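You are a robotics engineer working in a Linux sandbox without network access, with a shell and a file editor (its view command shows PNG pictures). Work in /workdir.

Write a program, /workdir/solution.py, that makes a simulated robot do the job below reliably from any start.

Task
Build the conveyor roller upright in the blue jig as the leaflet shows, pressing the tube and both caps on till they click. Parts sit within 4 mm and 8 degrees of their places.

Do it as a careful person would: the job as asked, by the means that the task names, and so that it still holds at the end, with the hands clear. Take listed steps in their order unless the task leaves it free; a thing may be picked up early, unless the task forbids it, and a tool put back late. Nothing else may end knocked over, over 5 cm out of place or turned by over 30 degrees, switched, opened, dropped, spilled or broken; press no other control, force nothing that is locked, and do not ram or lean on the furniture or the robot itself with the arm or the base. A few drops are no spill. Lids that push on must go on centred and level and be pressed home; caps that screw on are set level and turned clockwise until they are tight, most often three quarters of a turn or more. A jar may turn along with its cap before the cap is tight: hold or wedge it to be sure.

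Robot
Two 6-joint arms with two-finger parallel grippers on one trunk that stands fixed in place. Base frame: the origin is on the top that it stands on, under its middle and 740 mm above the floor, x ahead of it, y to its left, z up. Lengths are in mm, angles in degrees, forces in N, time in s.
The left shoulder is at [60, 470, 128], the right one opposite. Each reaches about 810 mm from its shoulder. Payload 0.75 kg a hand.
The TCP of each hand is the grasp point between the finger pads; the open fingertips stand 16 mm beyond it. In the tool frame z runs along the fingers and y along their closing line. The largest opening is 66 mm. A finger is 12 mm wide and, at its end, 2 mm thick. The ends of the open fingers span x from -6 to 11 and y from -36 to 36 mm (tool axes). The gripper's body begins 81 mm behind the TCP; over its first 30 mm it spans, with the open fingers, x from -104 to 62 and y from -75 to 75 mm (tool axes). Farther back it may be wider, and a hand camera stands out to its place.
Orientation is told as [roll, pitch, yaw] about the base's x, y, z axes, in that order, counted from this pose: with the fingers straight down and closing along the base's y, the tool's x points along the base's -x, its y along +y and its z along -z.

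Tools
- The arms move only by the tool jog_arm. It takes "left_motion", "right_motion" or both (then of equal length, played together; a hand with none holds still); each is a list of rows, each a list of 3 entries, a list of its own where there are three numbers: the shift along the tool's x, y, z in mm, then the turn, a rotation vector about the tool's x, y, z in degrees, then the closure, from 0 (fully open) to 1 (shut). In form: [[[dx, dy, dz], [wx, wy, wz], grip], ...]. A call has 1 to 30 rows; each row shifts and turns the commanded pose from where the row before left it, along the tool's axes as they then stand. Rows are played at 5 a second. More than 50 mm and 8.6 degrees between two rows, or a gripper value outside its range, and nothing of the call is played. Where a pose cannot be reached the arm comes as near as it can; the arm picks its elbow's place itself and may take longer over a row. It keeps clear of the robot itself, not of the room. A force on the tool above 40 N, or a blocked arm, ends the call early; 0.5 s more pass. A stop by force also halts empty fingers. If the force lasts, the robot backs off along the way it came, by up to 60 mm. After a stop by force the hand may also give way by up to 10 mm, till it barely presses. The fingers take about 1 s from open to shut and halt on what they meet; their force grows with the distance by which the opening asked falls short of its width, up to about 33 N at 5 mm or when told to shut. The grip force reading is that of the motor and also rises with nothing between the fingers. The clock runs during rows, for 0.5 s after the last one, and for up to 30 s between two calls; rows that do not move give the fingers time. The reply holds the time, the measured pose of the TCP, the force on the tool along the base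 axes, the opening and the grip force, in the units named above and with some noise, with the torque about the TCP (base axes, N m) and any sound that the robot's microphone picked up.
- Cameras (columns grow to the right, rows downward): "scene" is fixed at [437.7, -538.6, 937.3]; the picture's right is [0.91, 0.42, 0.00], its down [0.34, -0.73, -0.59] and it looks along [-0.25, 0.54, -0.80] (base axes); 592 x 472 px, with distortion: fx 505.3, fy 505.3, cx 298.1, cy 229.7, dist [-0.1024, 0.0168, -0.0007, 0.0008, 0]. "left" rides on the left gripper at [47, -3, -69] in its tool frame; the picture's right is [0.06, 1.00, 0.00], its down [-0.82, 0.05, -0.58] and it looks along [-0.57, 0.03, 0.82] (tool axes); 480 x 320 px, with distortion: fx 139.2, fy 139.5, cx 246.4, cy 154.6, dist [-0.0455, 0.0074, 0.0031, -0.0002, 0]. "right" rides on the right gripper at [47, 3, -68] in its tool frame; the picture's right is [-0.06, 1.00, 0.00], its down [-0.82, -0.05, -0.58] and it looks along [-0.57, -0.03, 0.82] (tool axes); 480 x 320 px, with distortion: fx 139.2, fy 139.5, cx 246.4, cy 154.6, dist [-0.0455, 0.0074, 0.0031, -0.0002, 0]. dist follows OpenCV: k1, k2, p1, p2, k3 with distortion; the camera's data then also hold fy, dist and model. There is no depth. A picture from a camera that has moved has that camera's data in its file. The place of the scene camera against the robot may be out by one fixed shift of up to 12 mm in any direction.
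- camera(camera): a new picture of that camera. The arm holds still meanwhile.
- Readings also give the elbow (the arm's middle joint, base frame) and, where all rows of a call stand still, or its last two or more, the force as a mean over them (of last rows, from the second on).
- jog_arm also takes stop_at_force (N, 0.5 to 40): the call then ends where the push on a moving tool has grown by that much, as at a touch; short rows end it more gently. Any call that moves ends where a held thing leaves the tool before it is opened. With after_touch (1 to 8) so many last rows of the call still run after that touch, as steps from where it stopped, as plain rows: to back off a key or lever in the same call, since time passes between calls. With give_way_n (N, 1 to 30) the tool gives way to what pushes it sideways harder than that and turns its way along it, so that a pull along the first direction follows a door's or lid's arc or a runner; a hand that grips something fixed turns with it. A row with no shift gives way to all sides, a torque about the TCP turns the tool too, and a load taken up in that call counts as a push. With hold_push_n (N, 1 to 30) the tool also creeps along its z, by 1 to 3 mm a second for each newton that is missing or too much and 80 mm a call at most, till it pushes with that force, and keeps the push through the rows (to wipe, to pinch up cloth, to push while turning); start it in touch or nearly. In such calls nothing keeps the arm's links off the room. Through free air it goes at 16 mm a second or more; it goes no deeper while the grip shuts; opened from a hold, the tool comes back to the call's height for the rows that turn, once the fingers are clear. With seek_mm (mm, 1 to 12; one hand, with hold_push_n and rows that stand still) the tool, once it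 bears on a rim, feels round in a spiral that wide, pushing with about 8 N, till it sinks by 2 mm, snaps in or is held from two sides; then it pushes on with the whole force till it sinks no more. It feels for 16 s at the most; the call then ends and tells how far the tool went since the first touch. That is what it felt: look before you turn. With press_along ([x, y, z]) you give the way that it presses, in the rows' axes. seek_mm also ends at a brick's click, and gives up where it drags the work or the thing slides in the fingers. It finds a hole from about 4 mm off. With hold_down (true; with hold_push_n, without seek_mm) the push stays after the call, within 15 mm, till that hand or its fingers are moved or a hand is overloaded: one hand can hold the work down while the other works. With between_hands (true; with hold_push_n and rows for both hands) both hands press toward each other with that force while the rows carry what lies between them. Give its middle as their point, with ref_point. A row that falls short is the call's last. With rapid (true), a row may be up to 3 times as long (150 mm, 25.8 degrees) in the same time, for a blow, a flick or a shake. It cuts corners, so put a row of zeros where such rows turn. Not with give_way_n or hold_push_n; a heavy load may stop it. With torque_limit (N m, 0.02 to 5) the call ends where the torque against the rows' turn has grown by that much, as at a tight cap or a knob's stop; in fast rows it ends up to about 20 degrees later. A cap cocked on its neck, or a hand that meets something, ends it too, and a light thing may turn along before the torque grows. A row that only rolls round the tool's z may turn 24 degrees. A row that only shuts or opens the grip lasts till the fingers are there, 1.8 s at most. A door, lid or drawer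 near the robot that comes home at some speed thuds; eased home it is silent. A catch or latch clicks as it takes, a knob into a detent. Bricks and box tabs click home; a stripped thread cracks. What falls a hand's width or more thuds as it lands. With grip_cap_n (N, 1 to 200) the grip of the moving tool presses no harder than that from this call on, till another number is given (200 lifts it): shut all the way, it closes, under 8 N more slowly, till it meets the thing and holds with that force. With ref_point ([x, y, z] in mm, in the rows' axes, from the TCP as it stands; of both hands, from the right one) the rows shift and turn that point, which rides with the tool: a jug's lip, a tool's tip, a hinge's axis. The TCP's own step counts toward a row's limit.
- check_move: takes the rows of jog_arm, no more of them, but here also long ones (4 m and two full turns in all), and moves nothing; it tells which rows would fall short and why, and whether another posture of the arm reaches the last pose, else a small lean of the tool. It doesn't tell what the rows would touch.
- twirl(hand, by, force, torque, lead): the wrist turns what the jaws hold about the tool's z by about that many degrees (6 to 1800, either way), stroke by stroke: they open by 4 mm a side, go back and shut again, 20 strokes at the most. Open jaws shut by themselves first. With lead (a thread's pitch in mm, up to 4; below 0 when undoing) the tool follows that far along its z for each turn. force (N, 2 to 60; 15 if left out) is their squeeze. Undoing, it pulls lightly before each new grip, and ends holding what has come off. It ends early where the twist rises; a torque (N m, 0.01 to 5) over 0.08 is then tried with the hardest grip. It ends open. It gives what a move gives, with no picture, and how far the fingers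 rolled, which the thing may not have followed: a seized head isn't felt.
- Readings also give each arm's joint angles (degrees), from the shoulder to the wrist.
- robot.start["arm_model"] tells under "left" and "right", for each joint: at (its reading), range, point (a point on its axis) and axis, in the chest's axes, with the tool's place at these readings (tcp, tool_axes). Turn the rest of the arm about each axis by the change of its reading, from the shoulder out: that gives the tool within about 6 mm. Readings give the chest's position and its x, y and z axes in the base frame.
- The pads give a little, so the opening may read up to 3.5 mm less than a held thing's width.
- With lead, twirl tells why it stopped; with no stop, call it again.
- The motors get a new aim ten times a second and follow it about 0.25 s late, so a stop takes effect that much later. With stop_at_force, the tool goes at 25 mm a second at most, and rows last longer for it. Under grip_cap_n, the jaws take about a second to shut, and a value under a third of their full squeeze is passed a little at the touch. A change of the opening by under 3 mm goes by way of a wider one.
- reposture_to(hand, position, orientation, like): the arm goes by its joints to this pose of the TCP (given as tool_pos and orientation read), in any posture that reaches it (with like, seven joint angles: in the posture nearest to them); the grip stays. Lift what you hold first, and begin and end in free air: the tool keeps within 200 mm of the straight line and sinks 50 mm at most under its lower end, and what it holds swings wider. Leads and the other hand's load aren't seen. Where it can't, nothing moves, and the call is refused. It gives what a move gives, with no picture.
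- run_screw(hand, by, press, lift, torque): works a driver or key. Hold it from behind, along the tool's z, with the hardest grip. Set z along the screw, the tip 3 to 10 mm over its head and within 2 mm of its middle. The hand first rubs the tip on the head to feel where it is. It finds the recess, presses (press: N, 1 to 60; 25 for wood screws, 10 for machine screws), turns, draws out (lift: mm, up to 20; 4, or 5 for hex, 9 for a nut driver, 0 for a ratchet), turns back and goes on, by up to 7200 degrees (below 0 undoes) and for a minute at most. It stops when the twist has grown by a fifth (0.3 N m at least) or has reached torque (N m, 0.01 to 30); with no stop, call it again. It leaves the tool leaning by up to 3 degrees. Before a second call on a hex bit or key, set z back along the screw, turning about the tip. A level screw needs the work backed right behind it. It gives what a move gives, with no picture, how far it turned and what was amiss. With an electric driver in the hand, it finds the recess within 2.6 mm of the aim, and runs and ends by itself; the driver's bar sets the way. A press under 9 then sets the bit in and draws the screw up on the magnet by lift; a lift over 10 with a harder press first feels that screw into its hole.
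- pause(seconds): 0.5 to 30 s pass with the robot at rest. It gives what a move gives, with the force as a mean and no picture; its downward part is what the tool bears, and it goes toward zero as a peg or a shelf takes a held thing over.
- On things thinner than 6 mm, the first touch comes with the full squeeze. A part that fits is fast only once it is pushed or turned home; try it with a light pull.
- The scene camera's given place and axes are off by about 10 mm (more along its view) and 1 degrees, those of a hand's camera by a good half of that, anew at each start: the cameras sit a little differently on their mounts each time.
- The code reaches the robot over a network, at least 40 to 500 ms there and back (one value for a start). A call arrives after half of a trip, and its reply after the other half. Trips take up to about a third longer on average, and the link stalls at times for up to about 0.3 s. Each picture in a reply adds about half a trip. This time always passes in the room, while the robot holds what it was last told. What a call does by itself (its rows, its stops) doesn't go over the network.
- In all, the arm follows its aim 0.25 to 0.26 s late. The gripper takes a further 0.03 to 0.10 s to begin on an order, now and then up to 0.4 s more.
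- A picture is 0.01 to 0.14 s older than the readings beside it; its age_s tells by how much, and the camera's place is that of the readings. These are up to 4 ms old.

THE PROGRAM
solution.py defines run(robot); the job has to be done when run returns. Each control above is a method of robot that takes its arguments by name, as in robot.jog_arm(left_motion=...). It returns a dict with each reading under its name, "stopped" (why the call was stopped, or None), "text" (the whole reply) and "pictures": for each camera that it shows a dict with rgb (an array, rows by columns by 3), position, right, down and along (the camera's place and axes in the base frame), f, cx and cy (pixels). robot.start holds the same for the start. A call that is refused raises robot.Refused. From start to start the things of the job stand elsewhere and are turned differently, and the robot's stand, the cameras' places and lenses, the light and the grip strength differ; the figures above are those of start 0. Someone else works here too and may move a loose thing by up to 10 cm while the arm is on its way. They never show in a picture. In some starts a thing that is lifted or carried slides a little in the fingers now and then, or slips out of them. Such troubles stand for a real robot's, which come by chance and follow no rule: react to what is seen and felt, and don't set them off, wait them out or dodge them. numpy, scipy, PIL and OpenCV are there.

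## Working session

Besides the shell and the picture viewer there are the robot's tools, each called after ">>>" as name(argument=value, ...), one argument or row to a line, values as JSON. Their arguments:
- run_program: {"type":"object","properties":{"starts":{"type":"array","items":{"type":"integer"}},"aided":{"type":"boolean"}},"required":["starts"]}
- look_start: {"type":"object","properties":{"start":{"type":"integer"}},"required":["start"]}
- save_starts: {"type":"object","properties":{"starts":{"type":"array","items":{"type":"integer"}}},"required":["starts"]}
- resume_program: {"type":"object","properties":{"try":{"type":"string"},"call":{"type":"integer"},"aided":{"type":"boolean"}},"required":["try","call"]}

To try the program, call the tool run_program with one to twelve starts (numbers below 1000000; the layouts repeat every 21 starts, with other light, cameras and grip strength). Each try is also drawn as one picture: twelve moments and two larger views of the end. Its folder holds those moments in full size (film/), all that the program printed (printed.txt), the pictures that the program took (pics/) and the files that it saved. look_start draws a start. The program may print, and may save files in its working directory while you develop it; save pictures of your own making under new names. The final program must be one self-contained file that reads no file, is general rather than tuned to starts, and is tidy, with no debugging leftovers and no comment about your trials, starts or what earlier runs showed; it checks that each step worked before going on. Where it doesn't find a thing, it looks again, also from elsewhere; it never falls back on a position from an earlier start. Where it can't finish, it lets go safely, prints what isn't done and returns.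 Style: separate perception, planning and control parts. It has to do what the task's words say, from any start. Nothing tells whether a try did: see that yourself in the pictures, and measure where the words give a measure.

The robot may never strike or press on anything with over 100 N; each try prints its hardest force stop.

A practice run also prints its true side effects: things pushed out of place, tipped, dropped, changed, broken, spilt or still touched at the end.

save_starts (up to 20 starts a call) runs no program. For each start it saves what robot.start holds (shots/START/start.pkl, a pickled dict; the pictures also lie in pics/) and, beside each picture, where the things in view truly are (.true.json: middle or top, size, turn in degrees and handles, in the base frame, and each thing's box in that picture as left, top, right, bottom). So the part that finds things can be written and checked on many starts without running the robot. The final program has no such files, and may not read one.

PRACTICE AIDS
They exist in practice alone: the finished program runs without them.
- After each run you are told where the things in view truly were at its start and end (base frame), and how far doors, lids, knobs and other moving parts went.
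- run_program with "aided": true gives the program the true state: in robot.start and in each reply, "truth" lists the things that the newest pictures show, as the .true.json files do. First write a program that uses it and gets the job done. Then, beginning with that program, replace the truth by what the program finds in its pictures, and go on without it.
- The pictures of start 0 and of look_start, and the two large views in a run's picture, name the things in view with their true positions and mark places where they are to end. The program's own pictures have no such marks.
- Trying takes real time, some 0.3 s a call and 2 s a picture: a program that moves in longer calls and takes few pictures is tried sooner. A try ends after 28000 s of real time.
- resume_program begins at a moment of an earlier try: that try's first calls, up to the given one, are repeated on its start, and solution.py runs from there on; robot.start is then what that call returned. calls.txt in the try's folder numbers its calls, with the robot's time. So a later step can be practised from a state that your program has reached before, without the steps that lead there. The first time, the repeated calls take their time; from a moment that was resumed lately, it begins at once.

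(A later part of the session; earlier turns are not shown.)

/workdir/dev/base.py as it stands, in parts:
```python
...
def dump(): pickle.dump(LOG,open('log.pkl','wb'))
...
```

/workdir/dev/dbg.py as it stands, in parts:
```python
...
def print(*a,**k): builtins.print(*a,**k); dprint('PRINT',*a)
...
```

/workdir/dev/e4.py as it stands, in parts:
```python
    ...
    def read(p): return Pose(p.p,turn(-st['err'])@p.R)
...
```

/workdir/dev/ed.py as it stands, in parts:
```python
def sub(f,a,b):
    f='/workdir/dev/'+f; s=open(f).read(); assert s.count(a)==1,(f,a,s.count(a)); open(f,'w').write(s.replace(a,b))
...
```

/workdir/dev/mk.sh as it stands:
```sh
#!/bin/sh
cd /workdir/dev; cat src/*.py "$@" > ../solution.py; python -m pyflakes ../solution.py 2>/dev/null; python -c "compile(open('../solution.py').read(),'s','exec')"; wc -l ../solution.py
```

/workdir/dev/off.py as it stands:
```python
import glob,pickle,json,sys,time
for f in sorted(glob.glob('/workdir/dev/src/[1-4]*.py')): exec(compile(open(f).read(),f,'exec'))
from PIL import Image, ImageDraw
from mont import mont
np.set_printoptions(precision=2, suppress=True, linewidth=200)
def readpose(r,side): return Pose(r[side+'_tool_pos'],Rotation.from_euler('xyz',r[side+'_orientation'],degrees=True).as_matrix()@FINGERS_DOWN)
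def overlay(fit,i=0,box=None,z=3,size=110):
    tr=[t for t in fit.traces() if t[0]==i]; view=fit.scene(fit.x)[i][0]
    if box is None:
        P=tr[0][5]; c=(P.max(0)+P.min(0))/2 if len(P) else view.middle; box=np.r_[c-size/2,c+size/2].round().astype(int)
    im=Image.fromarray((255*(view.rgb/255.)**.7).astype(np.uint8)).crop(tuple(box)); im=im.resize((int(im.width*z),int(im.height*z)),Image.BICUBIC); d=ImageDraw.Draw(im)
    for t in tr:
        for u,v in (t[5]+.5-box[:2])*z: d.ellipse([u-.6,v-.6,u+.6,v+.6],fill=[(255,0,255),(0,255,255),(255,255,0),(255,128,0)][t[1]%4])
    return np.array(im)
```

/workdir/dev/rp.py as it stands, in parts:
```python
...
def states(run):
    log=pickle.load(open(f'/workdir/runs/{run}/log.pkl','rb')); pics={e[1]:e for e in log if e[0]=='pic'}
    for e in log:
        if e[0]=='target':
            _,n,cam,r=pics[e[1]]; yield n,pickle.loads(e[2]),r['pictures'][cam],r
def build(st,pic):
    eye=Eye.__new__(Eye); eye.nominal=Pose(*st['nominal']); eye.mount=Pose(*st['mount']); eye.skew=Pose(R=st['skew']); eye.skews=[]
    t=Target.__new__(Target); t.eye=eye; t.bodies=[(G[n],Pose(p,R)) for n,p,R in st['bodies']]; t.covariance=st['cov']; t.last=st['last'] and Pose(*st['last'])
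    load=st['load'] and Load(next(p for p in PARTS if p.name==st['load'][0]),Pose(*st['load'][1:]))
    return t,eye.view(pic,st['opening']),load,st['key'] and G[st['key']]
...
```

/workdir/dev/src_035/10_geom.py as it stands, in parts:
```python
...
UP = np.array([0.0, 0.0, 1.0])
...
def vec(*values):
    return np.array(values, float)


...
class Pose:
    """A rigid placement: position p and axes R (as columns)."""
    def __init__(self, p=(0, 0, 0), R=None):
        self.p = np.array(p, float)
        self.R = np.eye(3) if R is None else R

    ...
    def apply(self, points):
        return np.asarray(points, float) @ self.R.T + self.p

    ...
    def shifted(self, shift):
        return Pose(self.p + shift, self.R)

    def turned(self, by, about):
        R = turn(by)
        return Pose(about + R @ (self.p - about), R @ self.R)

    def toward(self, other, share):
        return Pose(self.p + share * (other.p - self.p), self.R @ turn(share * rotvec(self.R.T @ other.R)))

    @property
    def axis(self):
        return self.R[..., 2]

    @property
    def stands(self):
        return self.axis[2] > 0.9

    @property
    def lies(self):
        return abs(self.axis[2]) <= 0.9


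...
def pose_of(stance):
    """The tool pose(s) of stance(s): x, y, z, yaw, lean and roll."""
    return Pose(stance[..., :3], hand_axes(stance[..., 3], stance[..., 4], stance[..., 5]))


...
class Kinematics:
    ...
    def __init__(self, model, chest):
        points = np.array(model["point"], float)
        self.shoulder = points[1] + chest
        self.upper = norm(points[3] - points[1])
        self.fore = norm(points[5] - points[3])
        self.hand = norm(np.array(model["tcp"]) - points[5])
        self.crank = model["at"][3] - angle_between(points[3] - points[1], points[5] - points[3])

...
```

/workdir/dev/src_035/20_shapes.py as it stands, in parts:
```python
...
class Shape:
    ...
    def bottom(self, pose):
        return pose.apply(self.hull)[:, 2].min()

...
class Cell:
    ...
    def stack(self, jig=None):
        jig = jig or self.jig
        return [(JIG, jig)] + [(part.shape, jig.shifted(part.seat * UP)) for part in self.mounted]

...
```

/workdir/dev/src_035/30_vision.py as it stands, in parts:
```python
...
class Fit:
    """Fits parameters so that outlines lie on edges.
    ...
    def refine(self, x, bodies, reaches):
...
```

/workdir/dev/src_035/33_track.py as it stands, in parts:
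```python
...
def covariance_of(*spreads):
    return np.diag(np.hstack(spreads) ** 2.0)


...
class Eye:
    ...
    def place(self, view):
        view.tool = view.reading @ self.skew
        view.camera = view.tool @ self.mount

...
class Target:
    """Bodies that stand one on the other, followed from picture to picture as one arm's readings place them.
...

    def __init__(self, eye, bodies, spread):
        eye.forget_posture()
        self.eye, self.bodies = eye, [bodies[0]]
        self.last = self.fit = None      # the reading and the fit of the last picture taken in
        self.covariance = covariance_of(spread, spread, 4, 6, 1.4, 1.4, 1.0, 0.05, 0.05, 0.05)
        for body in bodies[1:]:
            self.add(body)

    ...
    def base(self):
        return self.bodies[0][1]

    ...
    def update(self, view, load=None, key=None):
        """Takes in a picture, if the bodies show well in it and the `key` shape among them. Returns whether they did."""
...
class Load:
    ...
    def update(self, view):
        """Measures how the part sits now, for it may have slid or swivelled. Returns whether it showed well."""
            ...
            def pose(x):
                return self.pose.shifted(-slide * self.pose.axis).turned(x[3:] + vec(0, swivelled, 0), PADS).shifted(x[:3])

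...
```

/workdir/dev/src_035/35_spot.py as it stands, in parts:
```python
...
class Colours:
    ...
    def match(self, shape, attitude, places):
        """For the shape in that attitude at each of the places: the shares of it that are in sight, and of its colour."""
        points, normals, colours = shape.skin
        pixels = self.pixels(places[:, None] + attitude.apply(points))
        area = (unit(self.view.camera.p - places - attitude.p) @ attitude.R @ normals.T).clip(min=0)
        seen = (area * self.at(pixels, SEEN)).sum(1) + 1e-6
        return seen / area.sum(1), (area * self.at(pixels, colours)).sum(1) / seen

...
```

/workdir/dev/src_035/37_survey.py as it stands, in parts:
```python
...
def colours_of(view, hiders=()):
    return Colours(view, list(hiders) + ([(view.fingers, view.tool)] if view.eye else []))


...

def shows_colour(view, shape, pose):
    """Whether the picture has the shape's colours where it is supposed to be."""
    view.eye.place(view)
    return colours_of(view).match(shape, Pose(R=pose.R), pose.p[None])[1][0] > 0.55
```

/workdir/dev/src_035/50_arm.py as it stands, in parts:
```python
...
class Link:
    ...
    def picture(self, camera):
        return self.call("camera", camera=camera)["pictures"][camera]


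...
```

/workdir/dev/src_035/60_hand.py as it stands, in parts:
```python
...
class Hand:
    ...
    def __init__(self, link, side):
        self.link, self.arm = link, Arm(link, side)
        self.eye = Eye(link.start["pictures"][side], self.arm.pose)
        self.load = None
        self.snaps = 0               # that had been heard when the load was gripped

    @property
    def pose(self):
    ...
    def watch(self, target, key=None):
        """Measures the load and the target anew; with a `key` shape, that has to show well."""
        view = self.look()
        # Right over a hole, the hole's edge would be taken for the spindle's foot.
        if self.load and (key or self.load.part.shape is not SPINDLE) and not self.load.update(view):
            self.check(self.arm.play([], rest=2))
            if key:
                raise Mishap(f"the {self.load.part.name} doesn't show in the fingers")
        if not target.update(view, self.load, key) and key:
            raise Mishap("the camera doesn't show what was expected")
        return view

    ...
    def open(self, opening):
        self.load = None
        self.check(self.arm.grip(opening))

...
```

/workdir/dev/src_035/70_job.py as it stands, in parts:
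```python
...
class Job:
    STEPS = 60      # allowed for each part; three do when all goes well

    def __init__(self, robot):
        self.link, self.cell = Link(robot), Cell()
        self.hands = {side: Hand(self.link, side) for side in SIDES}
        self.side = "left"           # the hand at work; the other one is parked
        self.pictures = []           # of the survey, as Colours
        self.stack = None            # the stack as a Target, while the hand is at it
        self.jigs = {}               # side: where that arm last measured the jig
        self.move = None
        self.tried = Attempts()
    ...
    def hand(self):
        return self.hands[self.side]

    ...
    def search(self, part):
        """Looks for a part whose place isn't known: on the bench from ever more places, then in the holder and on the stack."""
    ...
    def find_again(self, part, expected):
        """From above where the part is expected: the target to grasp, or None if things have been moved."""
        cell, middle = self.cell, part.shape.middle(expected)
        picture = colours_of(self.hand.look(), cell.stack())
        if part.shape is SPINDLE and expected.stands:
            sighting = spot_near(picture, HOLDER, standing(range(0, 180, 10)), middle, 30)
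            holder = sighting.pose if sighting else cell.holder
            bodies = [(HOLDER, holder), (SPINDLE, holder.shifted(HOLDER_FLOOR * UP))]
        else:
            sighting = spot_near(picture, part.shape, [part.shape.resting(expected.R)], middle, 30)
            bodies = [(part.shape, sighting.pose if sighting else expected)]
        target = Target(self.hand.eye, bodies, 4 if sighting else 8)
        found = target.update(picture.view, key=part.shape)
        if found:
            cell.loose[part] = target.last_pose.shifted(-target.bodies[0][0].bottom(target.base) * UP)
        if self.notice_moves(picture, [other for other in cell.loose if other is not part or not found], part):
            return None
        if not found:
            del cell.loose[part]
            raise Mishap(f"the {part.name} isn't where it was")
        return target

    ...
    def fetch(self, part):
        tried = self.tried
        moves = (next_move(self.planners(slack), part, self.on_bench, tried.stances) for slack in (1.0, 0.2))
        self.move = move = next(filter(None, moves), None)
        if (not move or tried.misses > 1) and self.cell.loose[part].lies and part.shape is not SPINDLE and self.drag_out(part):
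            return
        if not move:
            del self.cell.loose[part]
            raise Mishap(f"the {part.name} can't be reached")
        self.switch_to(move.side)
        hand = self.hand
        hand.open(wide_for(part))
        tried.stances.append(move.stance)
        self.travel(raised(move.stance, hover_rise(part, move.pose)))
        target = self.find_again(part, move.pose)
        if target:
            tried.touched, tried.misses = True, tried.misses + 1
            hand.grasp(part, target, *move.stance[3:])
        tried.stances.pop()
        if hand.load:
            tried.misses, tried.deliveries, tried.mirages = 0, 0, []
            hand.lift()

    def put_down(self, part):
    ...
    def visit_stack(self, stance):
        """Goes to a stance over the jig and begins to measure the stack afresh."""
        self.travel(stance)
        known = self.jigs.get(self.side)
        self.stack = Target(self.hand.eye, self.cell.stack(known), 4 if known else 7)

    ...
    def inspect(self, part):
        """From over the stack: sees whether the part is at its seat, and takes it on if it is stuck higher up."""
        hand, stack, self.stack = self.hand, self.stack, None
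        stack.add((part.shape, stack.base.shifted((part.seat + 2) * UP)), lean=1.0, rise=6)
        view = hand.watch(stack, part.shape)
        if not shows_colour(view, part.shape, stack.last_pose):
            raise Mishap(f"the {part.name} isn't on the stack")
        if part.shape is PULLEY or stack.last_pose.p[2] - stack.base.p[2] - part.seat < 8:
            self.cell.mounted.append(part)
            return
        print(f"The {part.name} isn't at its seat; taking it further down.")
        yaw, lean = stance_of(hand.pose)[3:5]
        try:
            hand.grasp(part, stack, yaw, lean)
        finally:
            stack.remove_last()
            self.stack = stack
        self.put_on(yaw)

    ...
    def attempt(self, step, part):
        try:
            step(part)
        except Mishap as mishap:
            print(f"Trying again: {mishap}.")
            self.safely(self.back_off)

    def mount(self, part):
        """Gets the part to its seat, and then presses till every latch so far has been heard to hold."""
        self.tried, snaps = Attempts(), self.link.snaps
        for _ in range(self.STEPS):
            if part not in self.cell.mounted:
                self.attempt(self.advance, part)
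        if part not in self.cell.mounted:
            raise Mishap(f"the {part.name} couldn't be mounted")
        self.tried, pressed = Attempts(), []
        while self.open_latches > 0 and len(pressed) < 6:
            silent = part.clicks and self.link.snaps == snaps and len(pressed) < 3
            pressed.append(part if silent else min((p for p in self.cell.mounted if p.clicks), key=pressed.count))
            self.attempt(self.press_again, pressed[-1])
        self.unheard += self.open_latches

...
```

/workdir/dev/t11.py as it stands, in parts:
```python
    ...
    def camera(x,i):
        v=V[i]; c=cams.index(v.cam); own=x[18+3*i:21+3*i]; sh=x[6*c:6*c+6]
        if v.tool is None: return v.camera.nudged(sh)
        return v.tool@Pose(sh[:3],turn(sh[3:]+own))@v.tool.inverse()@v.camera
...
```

```bash
cd /workdir/dev; cat > t37.py <<'EOF'
from rp import *
import os,re
num=r'(-?[\d.]+)'
seat={'tube':74,'yellow':160}
def felt(run):
    L=open(f'/workdir/runs/{run}/debug.txt').read().split('\n'); f={}
    for i,l in enumerate(L):
        m=re.match(r'== (\w+) (\w+)( cap)? (left|right)',l)
        if m: step,part,side=m[1],m[2],m[4]
        if l.startswith(' - let_go') and step=='deliver' and part in seat:
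            m=re.search(r'foot \[\s*'+num+r'\s+'+num+r'\s+'+num,L[i+1])
            if m: f.setdefault(side,[]).append(float(m[3])-seat[part])
    return {k:np.mean(v) for k,v in f.items()}
if __name__=='__main__':
  runs=[os.path.basename(d) for p in sys.argv[1:] for d in sorted(glob.glob('/workdir/runs/'+p)) if os.path.exists(d+'/log.pkl')]
  out=[]
  for run in runs:
    f=felt(run)
    log=pickle.load(open(f'/workdir/runs/{run}/log.pkl','rb')); cams={e[1]:e[2] for e in log if e[0]=='pic'}
    for n,st,pic,r in states(run):
        if st['bodies'][0][0]!='JIG' or cams[n] not in f or st['last'] is None: continue
        t,view,load,key=build(st,pic); z=f[cams[n]]
        in_hand=[(view.fingers,Pose())]+([(load.part.shape,load.pose)] if load else [])
        for k in range(len(t.bodies)):
            def scene(x):
                tool=view.reading@t.eye.skew
                b=[(s,p.shifted(x[:3]+(z-t.base.p[2])*UP)) for s,p in t.bodies]
                cam=tool@t.eye.mount
                # move the body along the sight line so that it stays put in the picture
                s,p=t.bodies[k]; c=p.apply(s.plate[2]*UP if s.plate else s.height*UP); way=(c-cam.p)/(c-cam.p)[2]
                b=list(t.bodies); b[k]=(s,p.shifted(vec(x[0],x[1],0)+way*(x[2]+z-t.base.p[2])).turned(vec(0,0,x[3]),c))
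                b=[b[k]]+b[:k]+b[k+1:]
                return [(view,cam,b+[(s,tool@p) for s,p in in_hand])]
            fit=Fit(scene,1,covariance_of(1.5,1.5,10,1)).refine(np.zeros(4),1,(1.75,1.5,1.25,1.25))
            if fit.shown[0]>25 and fit.share>.5:
                s,p=t.bodies[k]; c=p.apply(s.plate[2]*UP if s.plate else s.height*UP)
                out.append((run,n,cams[n],st['bodies'][k][0],len(t.bodies),t.base.p[1]>150,(view.camera.p-c)[2],fit.x[2],fit.covariance[2,2]**.5,fit.share,load and load.part.name))
  pickle.dump(out,open('/tmp/t37.pkl','wb'))
  import itertools
  kf=lambda o:(o[3],o[4],str(o[10]),o[5],o[2])
  for k,g in itertools.groupby(sorted(out,key=kf),kf):
    g=list(g); a=np.array([o[6:10] for o in g],float)
    if len(g)>4: print(k,len(g),'dist %.0f dz %.1f sd %.1f claimed %.1f share %.2f'%(np.median(a[:,0]),np.median(a[:,1]),1.48*np.median(abs(a[:,1]-np.median(a[:,1]))),np.median(a[:,2]),np.median(a[:,3])))
EOF
time python t37.py '028*' '029*' '036_start[56]*' '036_start7[0-3]' 2>&1 | tail -90
```

```text
('BEARING_CAP', 5, 'None', np.True_, 'left') 15 dist 110 dz -1.0 sd 1.3 claimed 0.4 share 0.81
('BEARING_CAP', 5, 'red cap', np.True_, 'left') 42 dist 134 dz 0.6 sd 1.1 claimed 0.5 share 0.87
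('BEARING_CAP', 6, 'None', np.True_, 'left') 13 dist 122 dz 1.6 sd 0.5 claimed 0.6 share 0.80
('JIG', 1, 'spindle', np.True_, 'left') 48 dist 270 dz -1.8 sd 1.7 claimed 0.9 share 0.77
('JIG', 2, 'None', np.True_, 'left') 21 dist 305 dz -2.3 sd 1.9 claimed 1.2 share 0.79
('JIG', 2, 'pulley', np.True_, 'left') 42 dist 336 dz -2.4 sd 2.6 claimed 1.5 share 0.82
('JIG', 3, 'None', np.True_, 'left') 21 dist 305 dz -3.9 sd 3.0 claimed 1.5 share 0.75
('JIG', 3, 'tube', np.False_, 'left') 26 dist 348 dz 0.6 sd 2.3 claimed 1.8 share 0.76
('JIG', 3, 'tube', np.False_, 'right') 6 dist 345 dz -0.3 sd 0.7 claimed 1.8 share 0.97
('JIG', 3, 'tube', np.True_, 'left') 66 dist 367 dz -2.4 sd 2.8 claimed 2.1 share 0.77
('JIG', 4, 'None', np.True_, 'left') 15 dist 300 dz -2.3 sd 1.8 claimed 1.8 share 0.73
('JIG', 4, 'yellow cap', np.False_, 'left') 24 dist 308 dz 0.8 sd 1.7 claimed 1.4 share 0.79
('JIG', 4, 'yellow cap', np.False_, 'right') 6 dist 304 dz 0.8 sd 0.6 claimed 1.3 share 0.86
('JIG', 4, 'yellow cap', np.True_, 'left') 63 dist 310 dz -2.4 sd 2.3 claimed 1.7 share 0.77
('JIG', 5, 'None', np.True_, 'left') 20 dist 291 dz -1.5 sd 1.8 claimed 1.6 share 0.74
('JIG', 5, 'red cap', np.True_, 'left') 42 dist 310 dz -1.3 sd 2.8 claimed 2.0 share 0.76
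('JIG', 6, 'None', np.True_, 'left') 13 dist 297 dz 0.1 sd 2.3 claimed 2.1 share 0.78
('PULLEY', 3, 'None', np.True_, 'left') 21 dist 227 dz -1.7 sd 0.9 claimed 1.4 share 0.72
('PULLEY', 3, 'tube', np.False_, 'left') 25 dist 271 dz -2.7 sd 1.9 claimed 2.3 share 0.72
('PULLEY', 3, 'tube', np.True_, 'left') 59 dist 293 dz -4.0 sd 3.0 claimed 3.5 share 0.67
('PULLEY', 4, 'None', np.True_, 'left') 7 dist 222 dz -4.4 sd 3.4 claimed 5.7 share 0.63
('PULLEY', 4, 'yellow cap', np.False_, 'left') 6 dist 209 dz 0.0 sd 0.3 claimed 5.6 share 0.82
('PULLEY', 4, 'yellow cap', np.True_, 'left') 21 dist 212 dz -3.5 sd 2.3 claimed 6.6 share 0.93
('PULLEY', 5, 'None', np.True_, 'left') 14 dist 215 dz -4.5 sd 2.6 claimed 5.7 share 0.74
('PULLEY', 5, 'red cap', np.True_, 'left') 5 dist 233 dz -1.2 sd 1.0 claimed 6.4 share 0.83
('SPINDLE', 2, 'None', np.True_, 'left') 9 dist 111 dz -5.3 sd 1.4 claimed 2.4 share 0.80
('SPINDLE', 2, 'pulley', np.True_, 'left') 19 dist 141 dz -4.3 sd 1.8 claimed 2.7 share 0.88
('SPINDLE', 3, 'None', np.True_, 'left') 16 dist 111 dz -2.7 sd 1.8 claimed 2.3 share 0.71
('SPINDLE', 3, 'tube', np.False_, 'left') 10 dist 156 dz -2.4 sd 2.3 claimed 2.9 share 0.86
('SPINDLE', 3, 'tube', np.True_, 'left') 20 dist 176 dz -2.6 sd 1.5 claimed 3.8 share 0.78
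('SPINDLE', 4, 'None', np.True_, 'left') 6 dist 106 dz 2.7 sd 5.2 claimed 2.2 share 0.75
('SPINDLE', 4, 'yellow cap', np.False_, 'left') 10 dist 117 dz 1.2 sd 1.6 claimed 1.6 share 1.00
('SPINDLE', 4, 'yellow cap', np.True_, 'left') 22 dist 128 dz 1.8 sd 2.1 claimed 1.7 share 0.96
('SPINDLE', 5, 'None', np.True_, 'left') 13 dist 93 dz -0.9 sd 1.8 claimed 1.9 share 0.69
('SPINDLE', 5, 'red cap', np.True_, 'left') 22 dist 117 dz -1.0 sd 4.2 claimed 2.7 share 0.67
('SPINDLE_CAP', 6, 'None', np.True_, 'left') 12 dist 98 dz -2.0 sd 1.7 claimed 1.1 share 0.78
('TUBE', 4, 'None', np.True_, 'left') 9 dist 142 dz -2.6 sd 0.4 claimed 0.5 share 0.91
('TUBE', 4, 'yellow cap', np.False_, 'left') 29 dist 145 dz -1.5 sd 1.3 claimed 1.2 share 0.86
('TUBE', 4, 'yellow cap', np.False_, 'right') 6 dist 142 dz -1.5 sd 1.0 claimed 1.3 share 0.93
('TUBE', 4, 'yellow cap', np.True_, 'left') 58 dist 148 dz -2.2 sd 1.3 claimed 1.0 share 0.91
('TUBE', 5, 'None', np.True_, 'left') 13 dist 144 dz -2.1 sd 4.8 claimed 2.4 share 0.71
real	0m28.892s
user	0m27.611s
sys	0m0.997s
```

```bash
cd /workdir/dev; cat > t38.py <<'EOF'
from rp import *
from t37 import felt
import os,re
runs=[os.path.basename(d) for p in sys.argv[1:] for d in sorted(glob.glob('/workdir/runs/'+p)) if os.path.exists(d+'/log.pkl')]
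res={}
SIG=[None,2.0,1.2,0.7]
for run in runs:
    f=felt(run)
    log=pickle.load(open(f'/workdir/runs/{run}/log.pkl','rb')); cams={e[1]:e[2] for e in log if e[0]=='pic'}
    levels={'left':[],'right':[]}; lastpick=None; T=None
    for n,st,pic,r in states(run):
        side=cams[n]
        if st['bodies'][0][0]!='JIG':
            if st['key'] and st['last'] is not None: lastpick=(side,st['bodies'][0][1][2])
            continue
        if lastpick: levels[lastpick[0]].append(lastpick[1]); lastpick=None
        if side not in f or not st['load']: continue
        t0,view,load,key=build(st,pic)
        if st['last'] is None:
            T=[]; k=0
            for sg in SIG:
                t=build(st,pic)[0]
                if sg:
                    dz=np.mean(levels[side])-t.base.p[2]
                    t.bodies=[(s,p.shifted(dz*UP)) for s,p in t.bodies]; t.covariance=t.covariance.copy(); t.covariance[2,2]=sg**2
                T.append(t)
        if T is None: continue
        row=[]
        for t in T:
            view=t.eye.view(pic,st['opening']); ok=t.update(view,load,key)
            row.append((t.base.p[2]-f[side], t.fit.share if ok else 0))
        res.setdefault((load.part.name,k),[]).append(row); k+=1
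for k,v in sorted(res.items()):
    v=np.array(v)
    if len(v)>8: print(k,len(v),' | '.join('%.1f±%.1f max %.1f sh %.3f'%(v[:,i,0].mean(),v[:,i,0].std(),abs(v[:,i,0]).max(),v[:,i,1].mean()) for i in range(len(SIG))))
EOF
time python t38.py '028*' '029*' '036_start[56]*' '036_start7[0-3]' 2>&1 | tail -90
```

```text
Still running in the background as job /tmp/bash_jobs.1000/44307dfa0287 (pid 11600).
```

```bash
cat /tmp/bash_jobs.1000/44307dfa0287/stdout /tmp/bash_jobs.1000/44307dfa0287/stderr; ls /tmp/bash_jobs.1000/44307dfa0287; ps aux | grep t38 | head; free -m; uptime
```

```text
pid
stderr
stdout
waiter
agent    11797  1.5  0.0   4320   360 ?        S    23:32   0:00 grep t38
               total        used        free      shared  buff/cache   available
Mem:            3984        3899          85          13          47          85
Swap:              0           0           0
 23:32:50 up 16:12,  0 users,  load average: 2.91, 2.89, 3.20
```

```bash
kill -- -$(cat /tmp/bash_jobs.1000/44307dfa0287/pid); sleep 3; free -m; cd /workdir/dev; sed -i 's/        row=\[\]/        row=[]; FITS.clear()/; s/^SIG=.*/SIG=[None,1.5,0.8]/' t38.py; export OMP_NUM_THREADS=1 OPENBLAS_NUM_THREADS=1; time timeout 400 python t38.py '028_start4[0-4]' '028_start51' '036_start6[0-9]' '029_start5[5-8]' 2>&1 | tail -40
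```

```text
               total        used        free      shared  buff/cache   available
Mem:            3984         248        3830          13          59        3735
Swap:              0           0           0
('pulley', 0) 15 -3.2±2.0 max 6.3 sh 0.830 | -1.0±1.2 max 3.4 sh 0.822 | -0.5±1.1 max 2.6 sh 0.825
('pulley', 1) 15 -3.2±1.9 max 5.7 sh 0.834 | -1.4±1.2 max 3.5 sh 0.833 | -0.8±1.1 max 2.8 sh 0.831
('pulley', 2) 15 -3.2±1.9 max 5.6 sh 0.800 | -1.7±1.3 max 4.0 sh 0.814 | -1.1±1.1 max 2.8 sh 0.812
('red cap', 0) 13 0.3±1.0 max 2.3 sh 0.794 | 0.2±0.9 max 1.9 sh 0.796 | -0.0±0.7 max 1.4 sh 0.800
('red cap', 1) 13 0.5±1.1 max 2.5 sh 0.772 | 0.4±1.0 max 2.3 sh 0.772 | 0.2±0.9 max 1.8 sh 0.779
('red cap', 2) 13 0.5±1.1 max 2.3 sh 0.790 | 0.5±1.0 max 2.1 sh 0.766 | 0.3±0.9 max 1.9 sh 0.790
('spindle', 0) 13 -2.5±1.7 max 5.1 sh 0.776 | -1.6±1.4 max 3.8 sh 0.788 | -1.2±1.4 max 3.0 sh 0.784
('spindle', 1) 13 -2.5±1.6 max 5.3 sh 0.773 | -1.9±1.4 max 4.0 sh 0.761 | -1.5±1.4 max 3.3 sh 0.764
('spindle', 2) 13 -2.4±1.5 max 5.0 sh 0.794 | -1.9±1.4 max 4.1 sh 0.799 | -1.5±1.4 max 3.6 sh 0.796
('tube', 0) 16 -4.0±2.8 max 7.1 sh 0.704 | -1.7±1.1 max 4.1 sh 0.710 | -1.1±1.0 max 4.0 sh 0.704
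('tube', 1) 16 -4.0±2.8 max 6.8 sh 0.705 | -2.2±1.2 max 4.3 sh 0.716 | -1.4±1.0 max 4.1 sh 0.707
('tube', 2) 16 -4.0±2.7 max 6.7 sh 0.702 | -2.3±1.3 max 4.6 sh 0.712 | -1.4±1.0 max 4.1 sh 0.711
('tube', 3) 16 0.1±1.7 max 4.9 sh 0.752 | 0.4±1.1 max 2.3 sh 0.751 | 0.6±1.1 max 2.4 sh 0.752
('yellow cap', 0) 18 -2.1±2.3 max 10.2 sh 0.825 | -1.1±1.0 max 3.1 sh 0.802 | -0.8±0.9 max 2.5 sh 0.833
('yellow cap', 1) 17 -2.2±2.3 max 10.2 sh 0.823 | -1.2±0.9 max 3.0 sh 0.847 | -1.0±0.7 max 2.4 sh 0.847
('yellow cap', 2) 16 -2.2±2.5 max 10.9 sh 0.815 | -1.3±1.1 max 3.2 sh 0.809 | -1.0±0.9 max 2.6 sh 0.808
('yellow cap', 3) 16 -2.1±2.4 max 10.3 sh 0.746 | -1.2±1.2 max 3.3 sh 0.735 | -1.0±1.0 max 2.7 sh 0.765
real	2m44.801s
user	2m44.286s
sys	0m2.791s
```

```bash
cd /workdir/dev; python - <<'EOF'
from ed import *
sub('src/33_track.py','''    def __init__(self, eye, bodies, spread):''','''    def __init__(self, eye, bodies, spread, depth=4.0):''')
sub('src/33_track.py','covariance_of(spread, spread, 4, 6,','covariance_of(spread, spread, depth, 6,')
sub('src/33_track.py','''    @property
    def last_pose(self):''','''    @property
    def level(self):
        """The height of the bench under the bodies."""
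        return self.bodies[0][0].bottom(self.base)

    @property
    def last_pose(self):''')
sub('src/37_survey.py','''def shows_colour(view, shape, pose):
    """Whether the picture has the shape's colours where it is supposed to be."""
    view.eye.place(view)
    return colours_of(view).match(shape, Pose(R=pose.R), pose.p[None])[1][0] > 0.55''','''def shows_colour(view, shape, pose, least=0.35):
    """Whether the picture has the shape's colours where it is supposed to be, for edges alone can mislead."""
    view.eye.place(view)
    return colours_of(view).match(shape, Pose(R=pose.R), pose.p[None])[1][0] > least''')
sub('src/60_hand.py','''        if not target.update(view, self.load, key) and key:
            raise''','''        found = target.update(view, self.load, key)
        if key and not (found and (self.load or shows_colour(view, key, target.pose_of(key)))):
            raise''')
sub('src/60_hand.py','''        self.snaps = 0               # that had been heard when the load was gripped
''','''        self.snaps = 0               # that had been heard when the load was gripped
        self.levels = []             # the height of the bench in this arm's readings, as seen from close by
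''')
sub('src/70_job.py','''        found = target.update(picture.view, key=part.shape)
        if found:
            cell.loose[part] = target.last_pose.shifted(-target.bodies[0][0].bottom(target.base) * UP)''','''        found = target.update(picture.view, key=part.shape) and shows_colour(picture.view, part.shape, target.last_pose)
        if found:
            cell.loose[part] = target.last_pose.shifted(-target.level * UP)''')
sub('src/70_job.py','''            tried.misses, tried.deliveries, tried.mirages = 0, 0, []
''','''            tried.misses, tried.deliveries, tried.mirages = 0, 0, []
            hand.levels += [target.level] * target.base.stands
''')
sub('src/70_job.py','''        known = self.jigs.get(self.side)
        self.stack = Target(self.hand.eye, self.cell.stack(known), 4 if known else 7)''','''        jig, levels = self.jigs.get(self.side, self.cell.jig), self.hand.levels
        bodies = self.cell.stack(jig.shifted((np.mean(levels or 0) - jig.p[2]) * UP))
        self.stack = Target(self.hand.eye, bodies, 4 if self.side in self.jigs else 7, 1 if levels else 3)''')
sub('src/70_job.py','if not shows_colour(view, part.shape, stack.last_pose):','if not shows_colour(view, part.shape, stack.last_pose, 0.55):')
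sub('src/70_job.py','''    STEPS = 60      # allowed for each part; three do when all goes well
''','''    STEPS = 60        # allowed for each part; three do when all goes well
    SEARCHES = 6      # that may come to nothing, before a part is taken to have left the bench
''')
sub('src/70_job.py','''            if part not in self.cell.mounted:
                self.attempt(self.advance, part)
''','''            if part not in self.cell.mounted and self.tried.searches < self.SEARCHES:
                self.attempt(self.advance, part)
''')
EOF
grep -n "def stands" -A2 src/10_geom.py; python -c "
import numpy as np
print([1.0]*(np.float64(1)>0.9))"
for s in 53 69; do grep -v '^      \(follow\|lift\|rise\|lower\|settle\|relax\|hyp\|press\|grasp\)' ../runs/036_start$s/debug.txt | awk '/!!SLIP/{f=1} /== fetch yellow/{f=0} f' | cut -c1-170 | grep -v '^  pic\|grip'; done
```

```text
104:    def stands(self):
105-        return self.axis[2] > 0.9
106-
   !!SLIP at [226.2, 179.7, 142.0] [347.4, -471.6, 340.9]
   !! jog_arm call 148 t 202.9 stopped stopped in row 4 (left hand): the held thing left the tool; the commanded pose is now the measured one heard None
PRINT Trying again: the tube left the fingers.
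== fetch tube left real 293 truth ([226.0, 182.0, 50.0], 0)
  plan ('left', 4.3, array([227.4, 179.3,  90.8, -60. ,  20. ,   0. ]), True) pose [227.5 179.1   0. ] [-0. -0.  1.]
 - grasp None
== deliver tube left real 315 truth ([228.0, 182.0, 95.0], 0)
 - peep ([135.0, -37.0, 276.0], 0)
      peep t237.1 c177 p [125.8 -46.  322.1] err [-0.9 -0.1  0.6] [-0.1 -0.  -0.2] F [-0.8  9.9 -8.8] w 48.8 foot [125.5 -45.4 226.7]
 - enter ([132.0, -41.0, 273.0], 0)
      enter t239.0 c179 p [119.7 -18.1 314. ] err [ 0.8 -1.9 -5.5] [ 0.4  0.1 -0.2] F [  1.9 -12.8   4.2] w 48.8 foot [119.2 -16.7 218.6]
 - enter ([125.0, -9.0, 238.0], 1)
 - push_home ([124.0, -9.0, 127.0], 0)
   !! jog_arm call 213 t 267.4 stopped None heard snap
 - let_go ([124.0, -9.0, 124.0], 1)
   !!SLIP at [102.5, 122.3, 137.6] [355.9, -472.6, 329.6]
   !! jog_arm call 140 t 197.2 stopped stopped in row 5 (left hand): the held thing left the tool; the commanded pose is now the measured one heard None
PRINT Trying again: the tube left the fingers.
== fetch tube left real 298 truth ([108.0, 121.0, 50.0], 0)
  plan ('left', 0.0, array([101.9, 122.3,  89. , -90. ,   0. ,   0. ]), True) pose [101.9 125.3   0. ] [0. 0. 1.]
 - grasp None
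== deliver tube left real 321 truth ([107.0, 122.0, 94.0], 0)
 - peep ([257.0, 168.0, 276.0], 1)
      peep t230.9 c166 p [256.1 167.8 320.3] err [ 1.1 -0.3 -0.3] [-0.1 -0.2 -0. ] F [ 1.1 -1.8  0.9] w 49.0 foot [254.8 170.8 225.7]
 - enter ([258.0, 167.0, 272.0], 1)
      enter t233.3 c168 p [235.4 202.  320.6] err [-0.3  0.1  1.8] [-0.2 -0.1  0.1] F [ 4.4 -6.7  3.3] w 49.0 foot [233.9 204.7 225.9]
 - enter ([238.0, 202.0, 239.0], 1)
 - push_home ([237.0, 201.0, 129.0], 0)
   !! jog_arm call 201 t 264.2 stopped None heard snap
 - let_go ([237.0, 201.0, 124.0], 0)Traceback (most recent call last):
  File "<string>", line 3, in <module>
    print([1.0]*(np.float64(1)>0.9))
          ~~~~~^^~~~~~~~~~~~~~~~~~~
TypeError: can't multiply sequence by non-int of type 'numpy.bool'
```

```bash
cd /workdir/dev; python - <<'EOF'
from ed import *
sub('src/70_job.py','''            hand.levels += [target.level] * target.base.stands
''','''            if target.base.stands:
                hand.levels.append(target.level)
''')
EOF
./mk.sh; cp -r src src_037
```

```text
2271 ../solution.py
```

>>> run_program(
  starts=[1000,1001,1002,1003,1004,1005,1006,1007,1008,1009,1010,1011],
)

```text
start 1000: the program ran to its end; ended at 353 s after 301 calls; force stops 0; side effects: none; picture: runs/037_start1000/film.png
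truly, at the start (base frame, mm): steel spindle middle [70.0, -260.0, 104.0], turned 90.0 degrees; black drive pulley middle [119.0, -182.0, 23.0], turned -21.0 degrees; roller tube middle [325.0, 128.0, 50.0], turned -24.0 degrees; yellow bearing cap middle [231.0, 207.0, 14.0], turned -3.0 degrees; red spindle cap middle [221.0, -167.0, 10.0], turned -131.0 degrees
truly, at the end (base frame, mm): steel spindle middle [125.0, 40.0, 110.0], turned 94.0 degrees; black drive pulley middle [125.0, 40.0, 65.0], turned 4.0 degrees; roller tube middle [125.0, 40.0, 124.0], turned -58.0 degrees; yellow bearing cap middle [125.0, 40.0, 174.0], turned -17.0 degrees; red spindle cap middle [125.0, 40.0, 201.0], turned -96.0 degrees
The roller is built.

start 1001: the program ran to its end; ended at 491 s after 363 calls; force stops 0; side effects: none; picture: runs/037_start1001/film.png
truly, at the start (base frame, mm): steel spindle middle [20.0, -260.0, 104.0], turned 90.0 degrees; black drive pulley middle [190.0, -151.0, 23.0], turned 113.0 degrees; roller tube middle [161.0, 117.0, 50.0], turned 109.0 degrees; yellow bearing cap middle [28.0, 226.0, 14.0], turned 106.0 degrees; red spindle cap middle [64.0, -60.0, 10.0], turned 15.0 degrees
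truly, at the end (base frame, mm): steel spindle middle [75.0, 40.0, 110.0], turned 75.0 degrees; black drive pulley middle [75.0, 40.0, 65.0], turned 175.0 degrees; roller tube middle [75.0, 40.0, 124.0], turned 96.0 degrees; yellow bearing cap middle [75.0, 40.0, 174.0], turned 58.0 degrees; red spindle cap middle [75.0, 40.0, 201.0], turned 16.0 degrees
Trying again: the camera doesn't show what was expected.
Trying again: the yellow cap left the fingers.
Trying again: the yellow cap isn't where it was.
The roller is built.

start 1002: the program ran to its end; ended at 309 s after 275 calls; force stops 0; side effects: none; picture: runs/037_start1002/film.png
truly, at the start (base frame, mm): steel spindle middle [488.0, 375.0, 104.0], turned -135.0 degrees; black drive pulley middle [334.0, 315.0, 23.0], turned -123.0 degrees; roller tube middle [148.0, -25.0, 50.0], turned 149.0 degrees; yellow bearing cap middle [92.0, 244.0, 14.0], turned 32.0 degrees; red spindle cap middle [128.0, 73.0, 10.0], turned 178.0 degrees; leaflet middle [459.0, 92.0, 133.0], turned -131.0 degrees
truly, at the end (base frame, mm): steel spindle middle [237.0, 201.0, 110.0], turned 179.0 degrees; black drive pulley middle [236.0, 201.0, 65.0], turned -158.0 degrees; roller tube middle [236.0, 201.0, 124.0], turned 164.0 degrees; yellow bearing cap middle [236.0, 201.0, 174.0], turned 64.0 degrees; red spindle cap middle [237.0, 201.0, 201.0], turned -166.0 degrees
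The roller is built.

start 1003: the program ran to its end; ended at 364 s after 294 calls; force stops 0; side effects: none; picture: runs/037_start1003/film.png
truly, at the start (base frame, mm): steel spindle middle [488.0, 375.0, 104.0], turned -135.0 degrees; black drive pulley middle [341.0, 407.0, 23.0], turned -68.0 degrees; roller tube middle [108.0, 95.0, 50.0], turned 105.0 degrees; yellow bearing cap middle [76.0, -169.0, 14.0], turned -134.0 degrees; red spindle cap middle [519.0, 280.0, 10.0], turned 104.0 degrees; leaflet middle [359.0, 13.0, 133.0], turned -115.0 degrees
truly, at the end (base frame, mm): steel spindle middle [237.0, 201.0, 110.0], turned 179.0 degrees; black drive pulley middle [237.0, 201.0, 65.0], turned -113.0 degrees; roller tube middle [237.0, 201.0, 124.0], turned 132.0 degrees; yellow bearing cap middle [237.0, 201.0, 174.0], turned -105.0 degrees; red spindle cap middle [237.0, 201.0, 201.0], turned 28.0 degrees
The roller is built.

start 1004: the program ran to its end; ended at 413 s after 303 calls; force stops 0; side effects: none; picture: runs/037_start1004/film.png
truly, at the start (base frame, mm): steel spindle middle [70.0, -260.0, 104.0], turned 90.0 degrees; black drive pulley middle [212.0, -319.0, 23.0], turned -52.0 degrees; roller tube middle [122.0, 155.0, 50.0], turned 128.0 degrees; yellow bearing cap middle [315.0, 224.0, 14.0], turned -94.0 degrees; red spindle cap middle [272.0, -115.0, 10.0], turned -139.0 degrees
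truly, at the end (base frame, mm): steel spindle middle [125.0, 40.0, 110.0], turned 109.0 degrees; black drive pulley middle [126.0, 40.0, 65.0], turned 41.0 degrees; roller tube middle [126.0, 40.0, 124.0], turned 125.0 degrees; yellow bearing cap middle [126.0, 40.0, 174.0], turned -155.0 degrees; red spindle cap middle [125.0, 40.0, 201.0], turned -90.0 degrees
The roller is built.

start 1005: the program ran to its end; ended at 353 s after 315 calls; force stops 0; side effects: none; picture: runs/037_start1005/film.png
truly, at the start (base frame, mm): steel spindle middle [488.0, 375.0, 104.0], turned -135.0 degrees; black drive pulley middle [372.0, 173.0, 23.0], turned -167.0 degrees; roller tube middle [154.0, -65.0, 50.0], turned 21.0 degrees; yellow bearing cap middle [86.0, 127.0, 14.0], turned 71.0 degrees; red spindle cap middle [139.0, 74.0, 10.0], turned 139.0 degrees; leaflet middle [512.0, 49.0, 133.0], turned -125.0 degrees
truly, at the end (base frame, mm): steel spindle middle [237.0, 202.0, 110.0], turned 177.0 degrees; black drive pulley middle [237.0, 202.0, 65.0], turned -123.0 degrees; roller tube middle [237.0, 202.0, 124.0], turned 52.0 degrees; yellow bearing cap middle [237.0, 202.0, 174.0], turned 84.0 degrees; red spindle cap middle [237.0, 202.0, 201.0], turned 155.0 degrees
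Trying again: the pulley left the fingers.
The roller is built.

start 1006: the program ran to its end; ended at 524 s after 357 calls; force stops 0; side effects: none; picture: runs/037_start1006/film.png
truly, at the start (base frame, mm): steel spindle middle [488.0, 375.0, 104.0], turned -135.0 degrees; black drive pulley middle [110.0, 287.0, 23.0], turned -15.0 degrees; roller tube middle [164.0, 59.0, 50.0], turned 66.0 degrees; yellow bearing cap middle [204.0, -142.0, 14.0], turned 121.0 degrees; red spindle cap middle [311.0, 281.0, 10.0], turned 146.0 degrees; leaflet middle [475.0, -26.0, 133.0], turned -132.0 degrees
truly, at the end (base frame, mm): steel spindle middle [237.0, 202.0, 110.0], turned 178.0 degrees; black drive pulley middle [236.0, 201.0, 65.0], turned -5.0 degrees; roller tube middle [236.0, 201.0, 124.0], turned 84.0 degrees; yellow bearing cap middle [236.0, 201.0, 174.0], turned 165.0 degrees; red spindle cap middle [237.0, 202.0, 201.0], turned 54.0 degrees
Trying again: the fingers missed the yellow cap.
Trying again: the yellow cap left the fingers.
The roller is built.

start 1007: the program ran to its end; ended at 330 s after 285 calls; force stops 0; side effects: none; picture: runs/037_start1007/film.png
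truly, at the start (base frame, mm): steel spindle middle [488.0, 375.0, 104.0], turned -135.0 degrees; black drive pulley middle [179.0, 107.0, 23.0], turned -109.0 degrees; roller tube middle [88.0, 68.0, 50.0], turned -135.0 degrees; yellow bearing cap middle [274.0, 4.0, 14.0], turned -30.0 degrees; red spindle cap middle [549.0, 277.0, 10.0], turned 33.0 degrees
truly, at the end (base frame, mm): steel spindle middle [237.0, 201.0, 110.0], turned 180.0 degrees; black drive pulley middle [236.0, 201.0, 65.0], turned -45.0 degrees; roller tube middle [236.0, 201.0, 124.0], turned -104.0 degrees; yellow bearing cap middle [236.0, 201.0, 174.0], turned 0.0 degrees; red spindle cap middle [237.0, 201.0, 201.0], turned -12.0 degrees
The roller is built.

start 1008: the program ran to its end; ended at 502 s after 401 calls; force stops 0; side effects: none; picture: runs/037_start1008/film.png
truly, at the start (base frame, mm): steel spindle middle [20.0, -260.0, 104.0], turned 90.0 degrees; black drive pulley middle [198.0, -257.0, 23.0], turned 83.0 degrees; roller tube middle [184.0, -149.0, 50.0], turned 144.0 degrees; yellow bearing cap middle [143.0, 116.0, 14.0], turned 69.0 degrees; red spindle cap middle [94.0, -254.0, 10.0], turned 130.0 degrees
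truly, at the end (base frame, mm): steel spindle middle [75.0, 40.0, 110.0], turned 122.0 degrees; black drive pulley middle [75.0, 40.0, 65.0], turned 145.0 degrees; roller tube middle [75.0, 40.0, 124.0], turned 173.0 degrees; yellow bearing cap middle [75.0, 40.0, 174.0], turned 94.0 degrees; red spindle cap middle [75.0, 40.0, 201.0], turned -141.0 degrees
Trying again: the spindle doesn't go on.
Trying again: the yellow cap left the fingers.
The roller is built.

start 1009: the program ran to its end; ended at 460 s after 299 calls; force stops 0; side effects: none; picture: runs/037_start1009/film.png
truly, at the start (base frame, mm): steel spindle middle [488.0, 375.0, 104.0], turned -135.0 degrees; black drive pulley middle [244.0, 333.0, 23.0], turned -147.0 degrees; roller tube middle [89.0, 80.0, 50.0], turned -128.0 degrees; yellow bearing cap middle [182.0, -23.0, 14.0], turned 94.0 degrees; red spindle cap middle [404.0, 279.0, 10.0], turned -70.0 degrees
truly, at the end (base frame, mm): steel spindle middle [237.0, 202.0, 110.0], turned 179.0 degrees; black drive pulley middle [236.0, 202.0, 65.0], turned -158.0 degrees; roller tube middle [236.0, 202.0, 124.0], turned -97.0 degrees; yellow bearing cap middle [236.0, 202.0, 174.0], turned 103.0 degrees; red spindle cap middle [237.0, 202.0, 201.0], turned -101.0 degrees
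Trying again: the camera doesn't show what was expected.
The roller is built.

start 1010: the program ran to its end; ended at 443 s after 328 calls; force stops 0; side effects: none; picture: runs/037_start1010/film.png
truly, at the start (base frame, mm): steel spindle middle [488.0, 375.0, 104.0], turned -135.0 degrees; black drive pulley middle [185.0, 75.0, 23.0], turned -127.0 degrees; roller tube middle [150.0, -49.0, 50.0], turned 97.0 degrees; yellow bearing cap middle [69.0, 237.0, 14.0], turned -40.0 degrees; red spindle cap middle [137.0, 185.0, 10.0], turned 6.0 degrees
truly, at the end (base frame, mm): steel spindle middle [237.0, 201.0, 110.0], turned 179.0 degrees; black drive pulley middle [237.0, 201.0, 65.0], turned -115.0 degrees; roller tube middle [237.0, 201.0, 124.0], turned 96.0 degrees; yellow bearing cap middle [237.0, 201.0, 174.0], turned -13.0 degrees; red spindle cap middle [237.0, 201.0, 201.0], turned 97.0 degrees
Trying again: the camera doesn't show what was expected.
Trying again: the pulley isn't where it was.
The roller is built.

start 1011: the program ran to its end; ended at 346 s after 305 calls; force stops 0; side effects: none; picture: runs/037_start1011/film.png
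truly, at the start (base frame, mm): steel spindle middle [304.0, -276.0, 104.0], turned 135.0 degrees; black drive pulley middle [155.0, -160.0, 23.0], turned -156.0 degrees; roller tube middle [37.0, -134.0, 50.0], turned -92.0 degrees; yellow bearing cap middle [232.0, 77.0, 14.0], turned -42.0 degrees; red spindle cap middle [402.0, -149.0, 10.0], turned -14.0 degrees
truly, at the end (base frame, mm): steel spindle middle [131.0, -25.0, 110.0], turned 165.0 degrees; black drive pulley middle [131.0, -25.0, 65.0], turned -135.0 degrees; roller tube middle [131.0, -25.0, 124.0], turned -109.0 degrees; yellow bearing cap middle [131.0, -25.0, 174.0], turned -42.0 degrees; red spindle cap middle [131.0, -25.0, 201.0], turned 16.0 degrees
Trying again: the camera doesn't show what was expected.
The roller is built.
```

```bash
cd /workdir/runs; ls 037_start1009 037_start1009/pics | head -30; for s in 1001 1006 1008 1009 1010 1011; do echo == $s; head -c 600 037_start$s/printed.txt; done; head -20 037_start1009/calls.txt | cut -c1-200
```

```text
037_start1009:
calls.txt
film
film.png
pics
printed.txt
solution.py

037_start1009/pics:
000_left.json
000_left.png
000_right.json
000_right.png
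000_scene.json
000_scene.png
004_left.json
004_left.png
007_left.json
007_left.png
009_left.json
009_left.png
012_left.json
012_left.png
016_right.json
016_right.png
019_right.json
019_right.png
021_right.json
021_right.png
024_right.json
== 1001
Trying again: the camera doesn't show what was expected.
Trying again: the yellow cap left the fingers.
Trying again: the yellow cap isn't where it was.
The roller is built.
== 1006
Trying again: the fingers missed the yellow cap.
Trying again: the yellow cap left the fingers.
The roller is built.
== 1008
Trying again: the spindle doesn't go on.
Trying again: the yellow cap left the fingers.
The roller is built.
== 1009
Trying again: the camera doesn't show what was expected.
The roller is built.
== 1010
Trying again: the camera doesn't show what was expected.
Trying again: the pulley isn't where it was.
The roller is built.
== 1011
Trying again: the camera doesn't show what was expected.
The roller is built.
1 1.2 s jog_arm
2 2.5 s jog_arm
3 4.3 s jog_arm
4 4.7 s camera
5 8.9 s jog_arm
6 9.3 s camera
7 13.5 s jog_arm
8 13.9 s camera
9 16.1 s jog_arm
10 16.5 s camera
11 23.5 s jog_arm
12 26.1 s jog_arm
13 26.5 s camera
14 30.7 s jog_arm
15 31.1 s camera
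16 35.3 s jog_arm
17 35.7 s camera
18 37.9 s jog_arm
19 38.3 s camera
20 45.3 s jog_arm
```

View /workdir/runs/037_start1008/film.png

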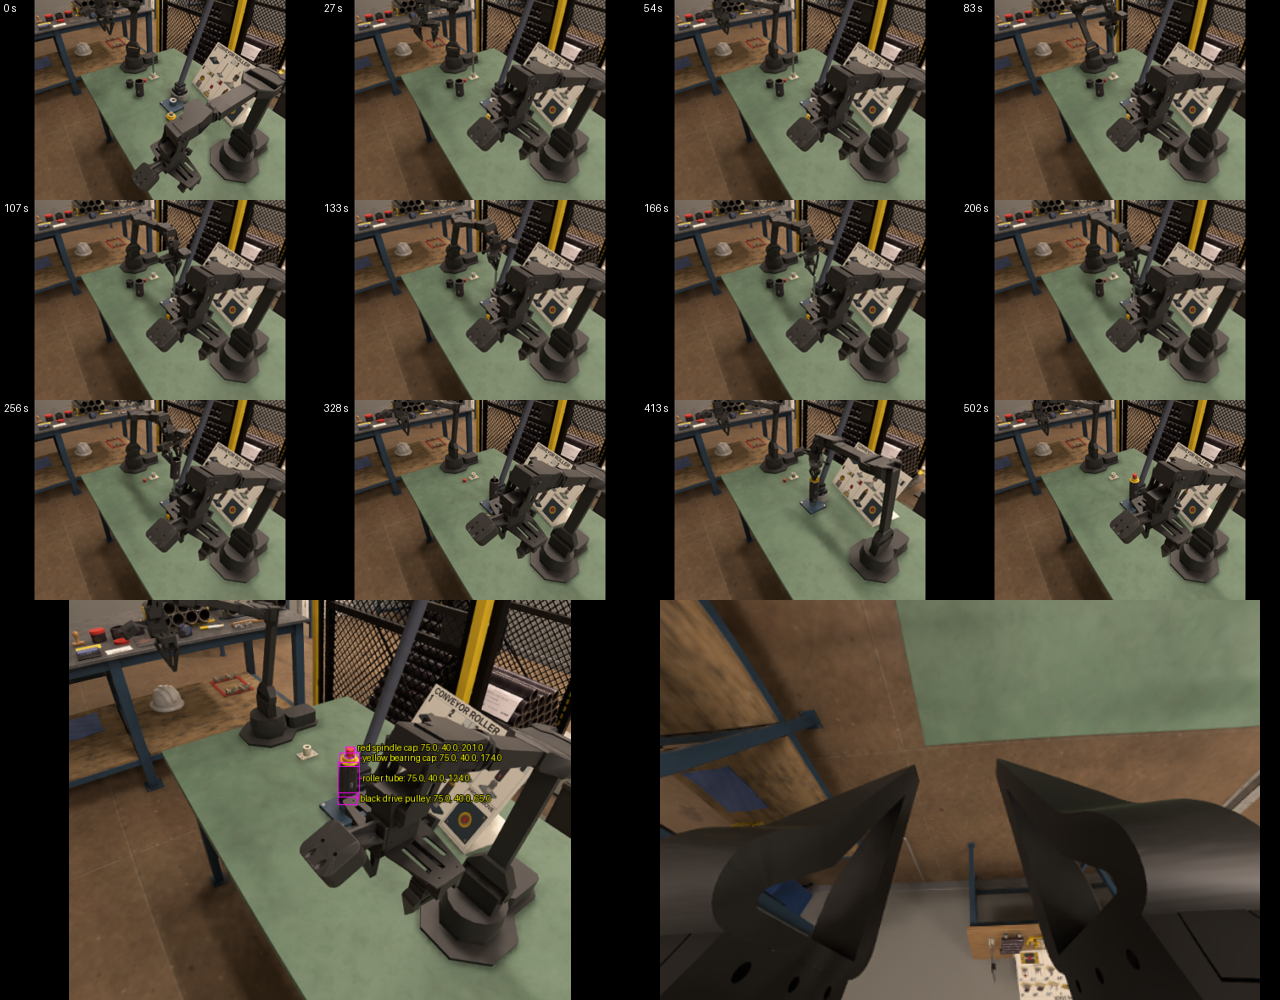

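```bash
cd /workdir/dev; cp ../solution.py clean_037.py; ./mk.sh dbg.py
```

```text
2358 ../solution.py
```

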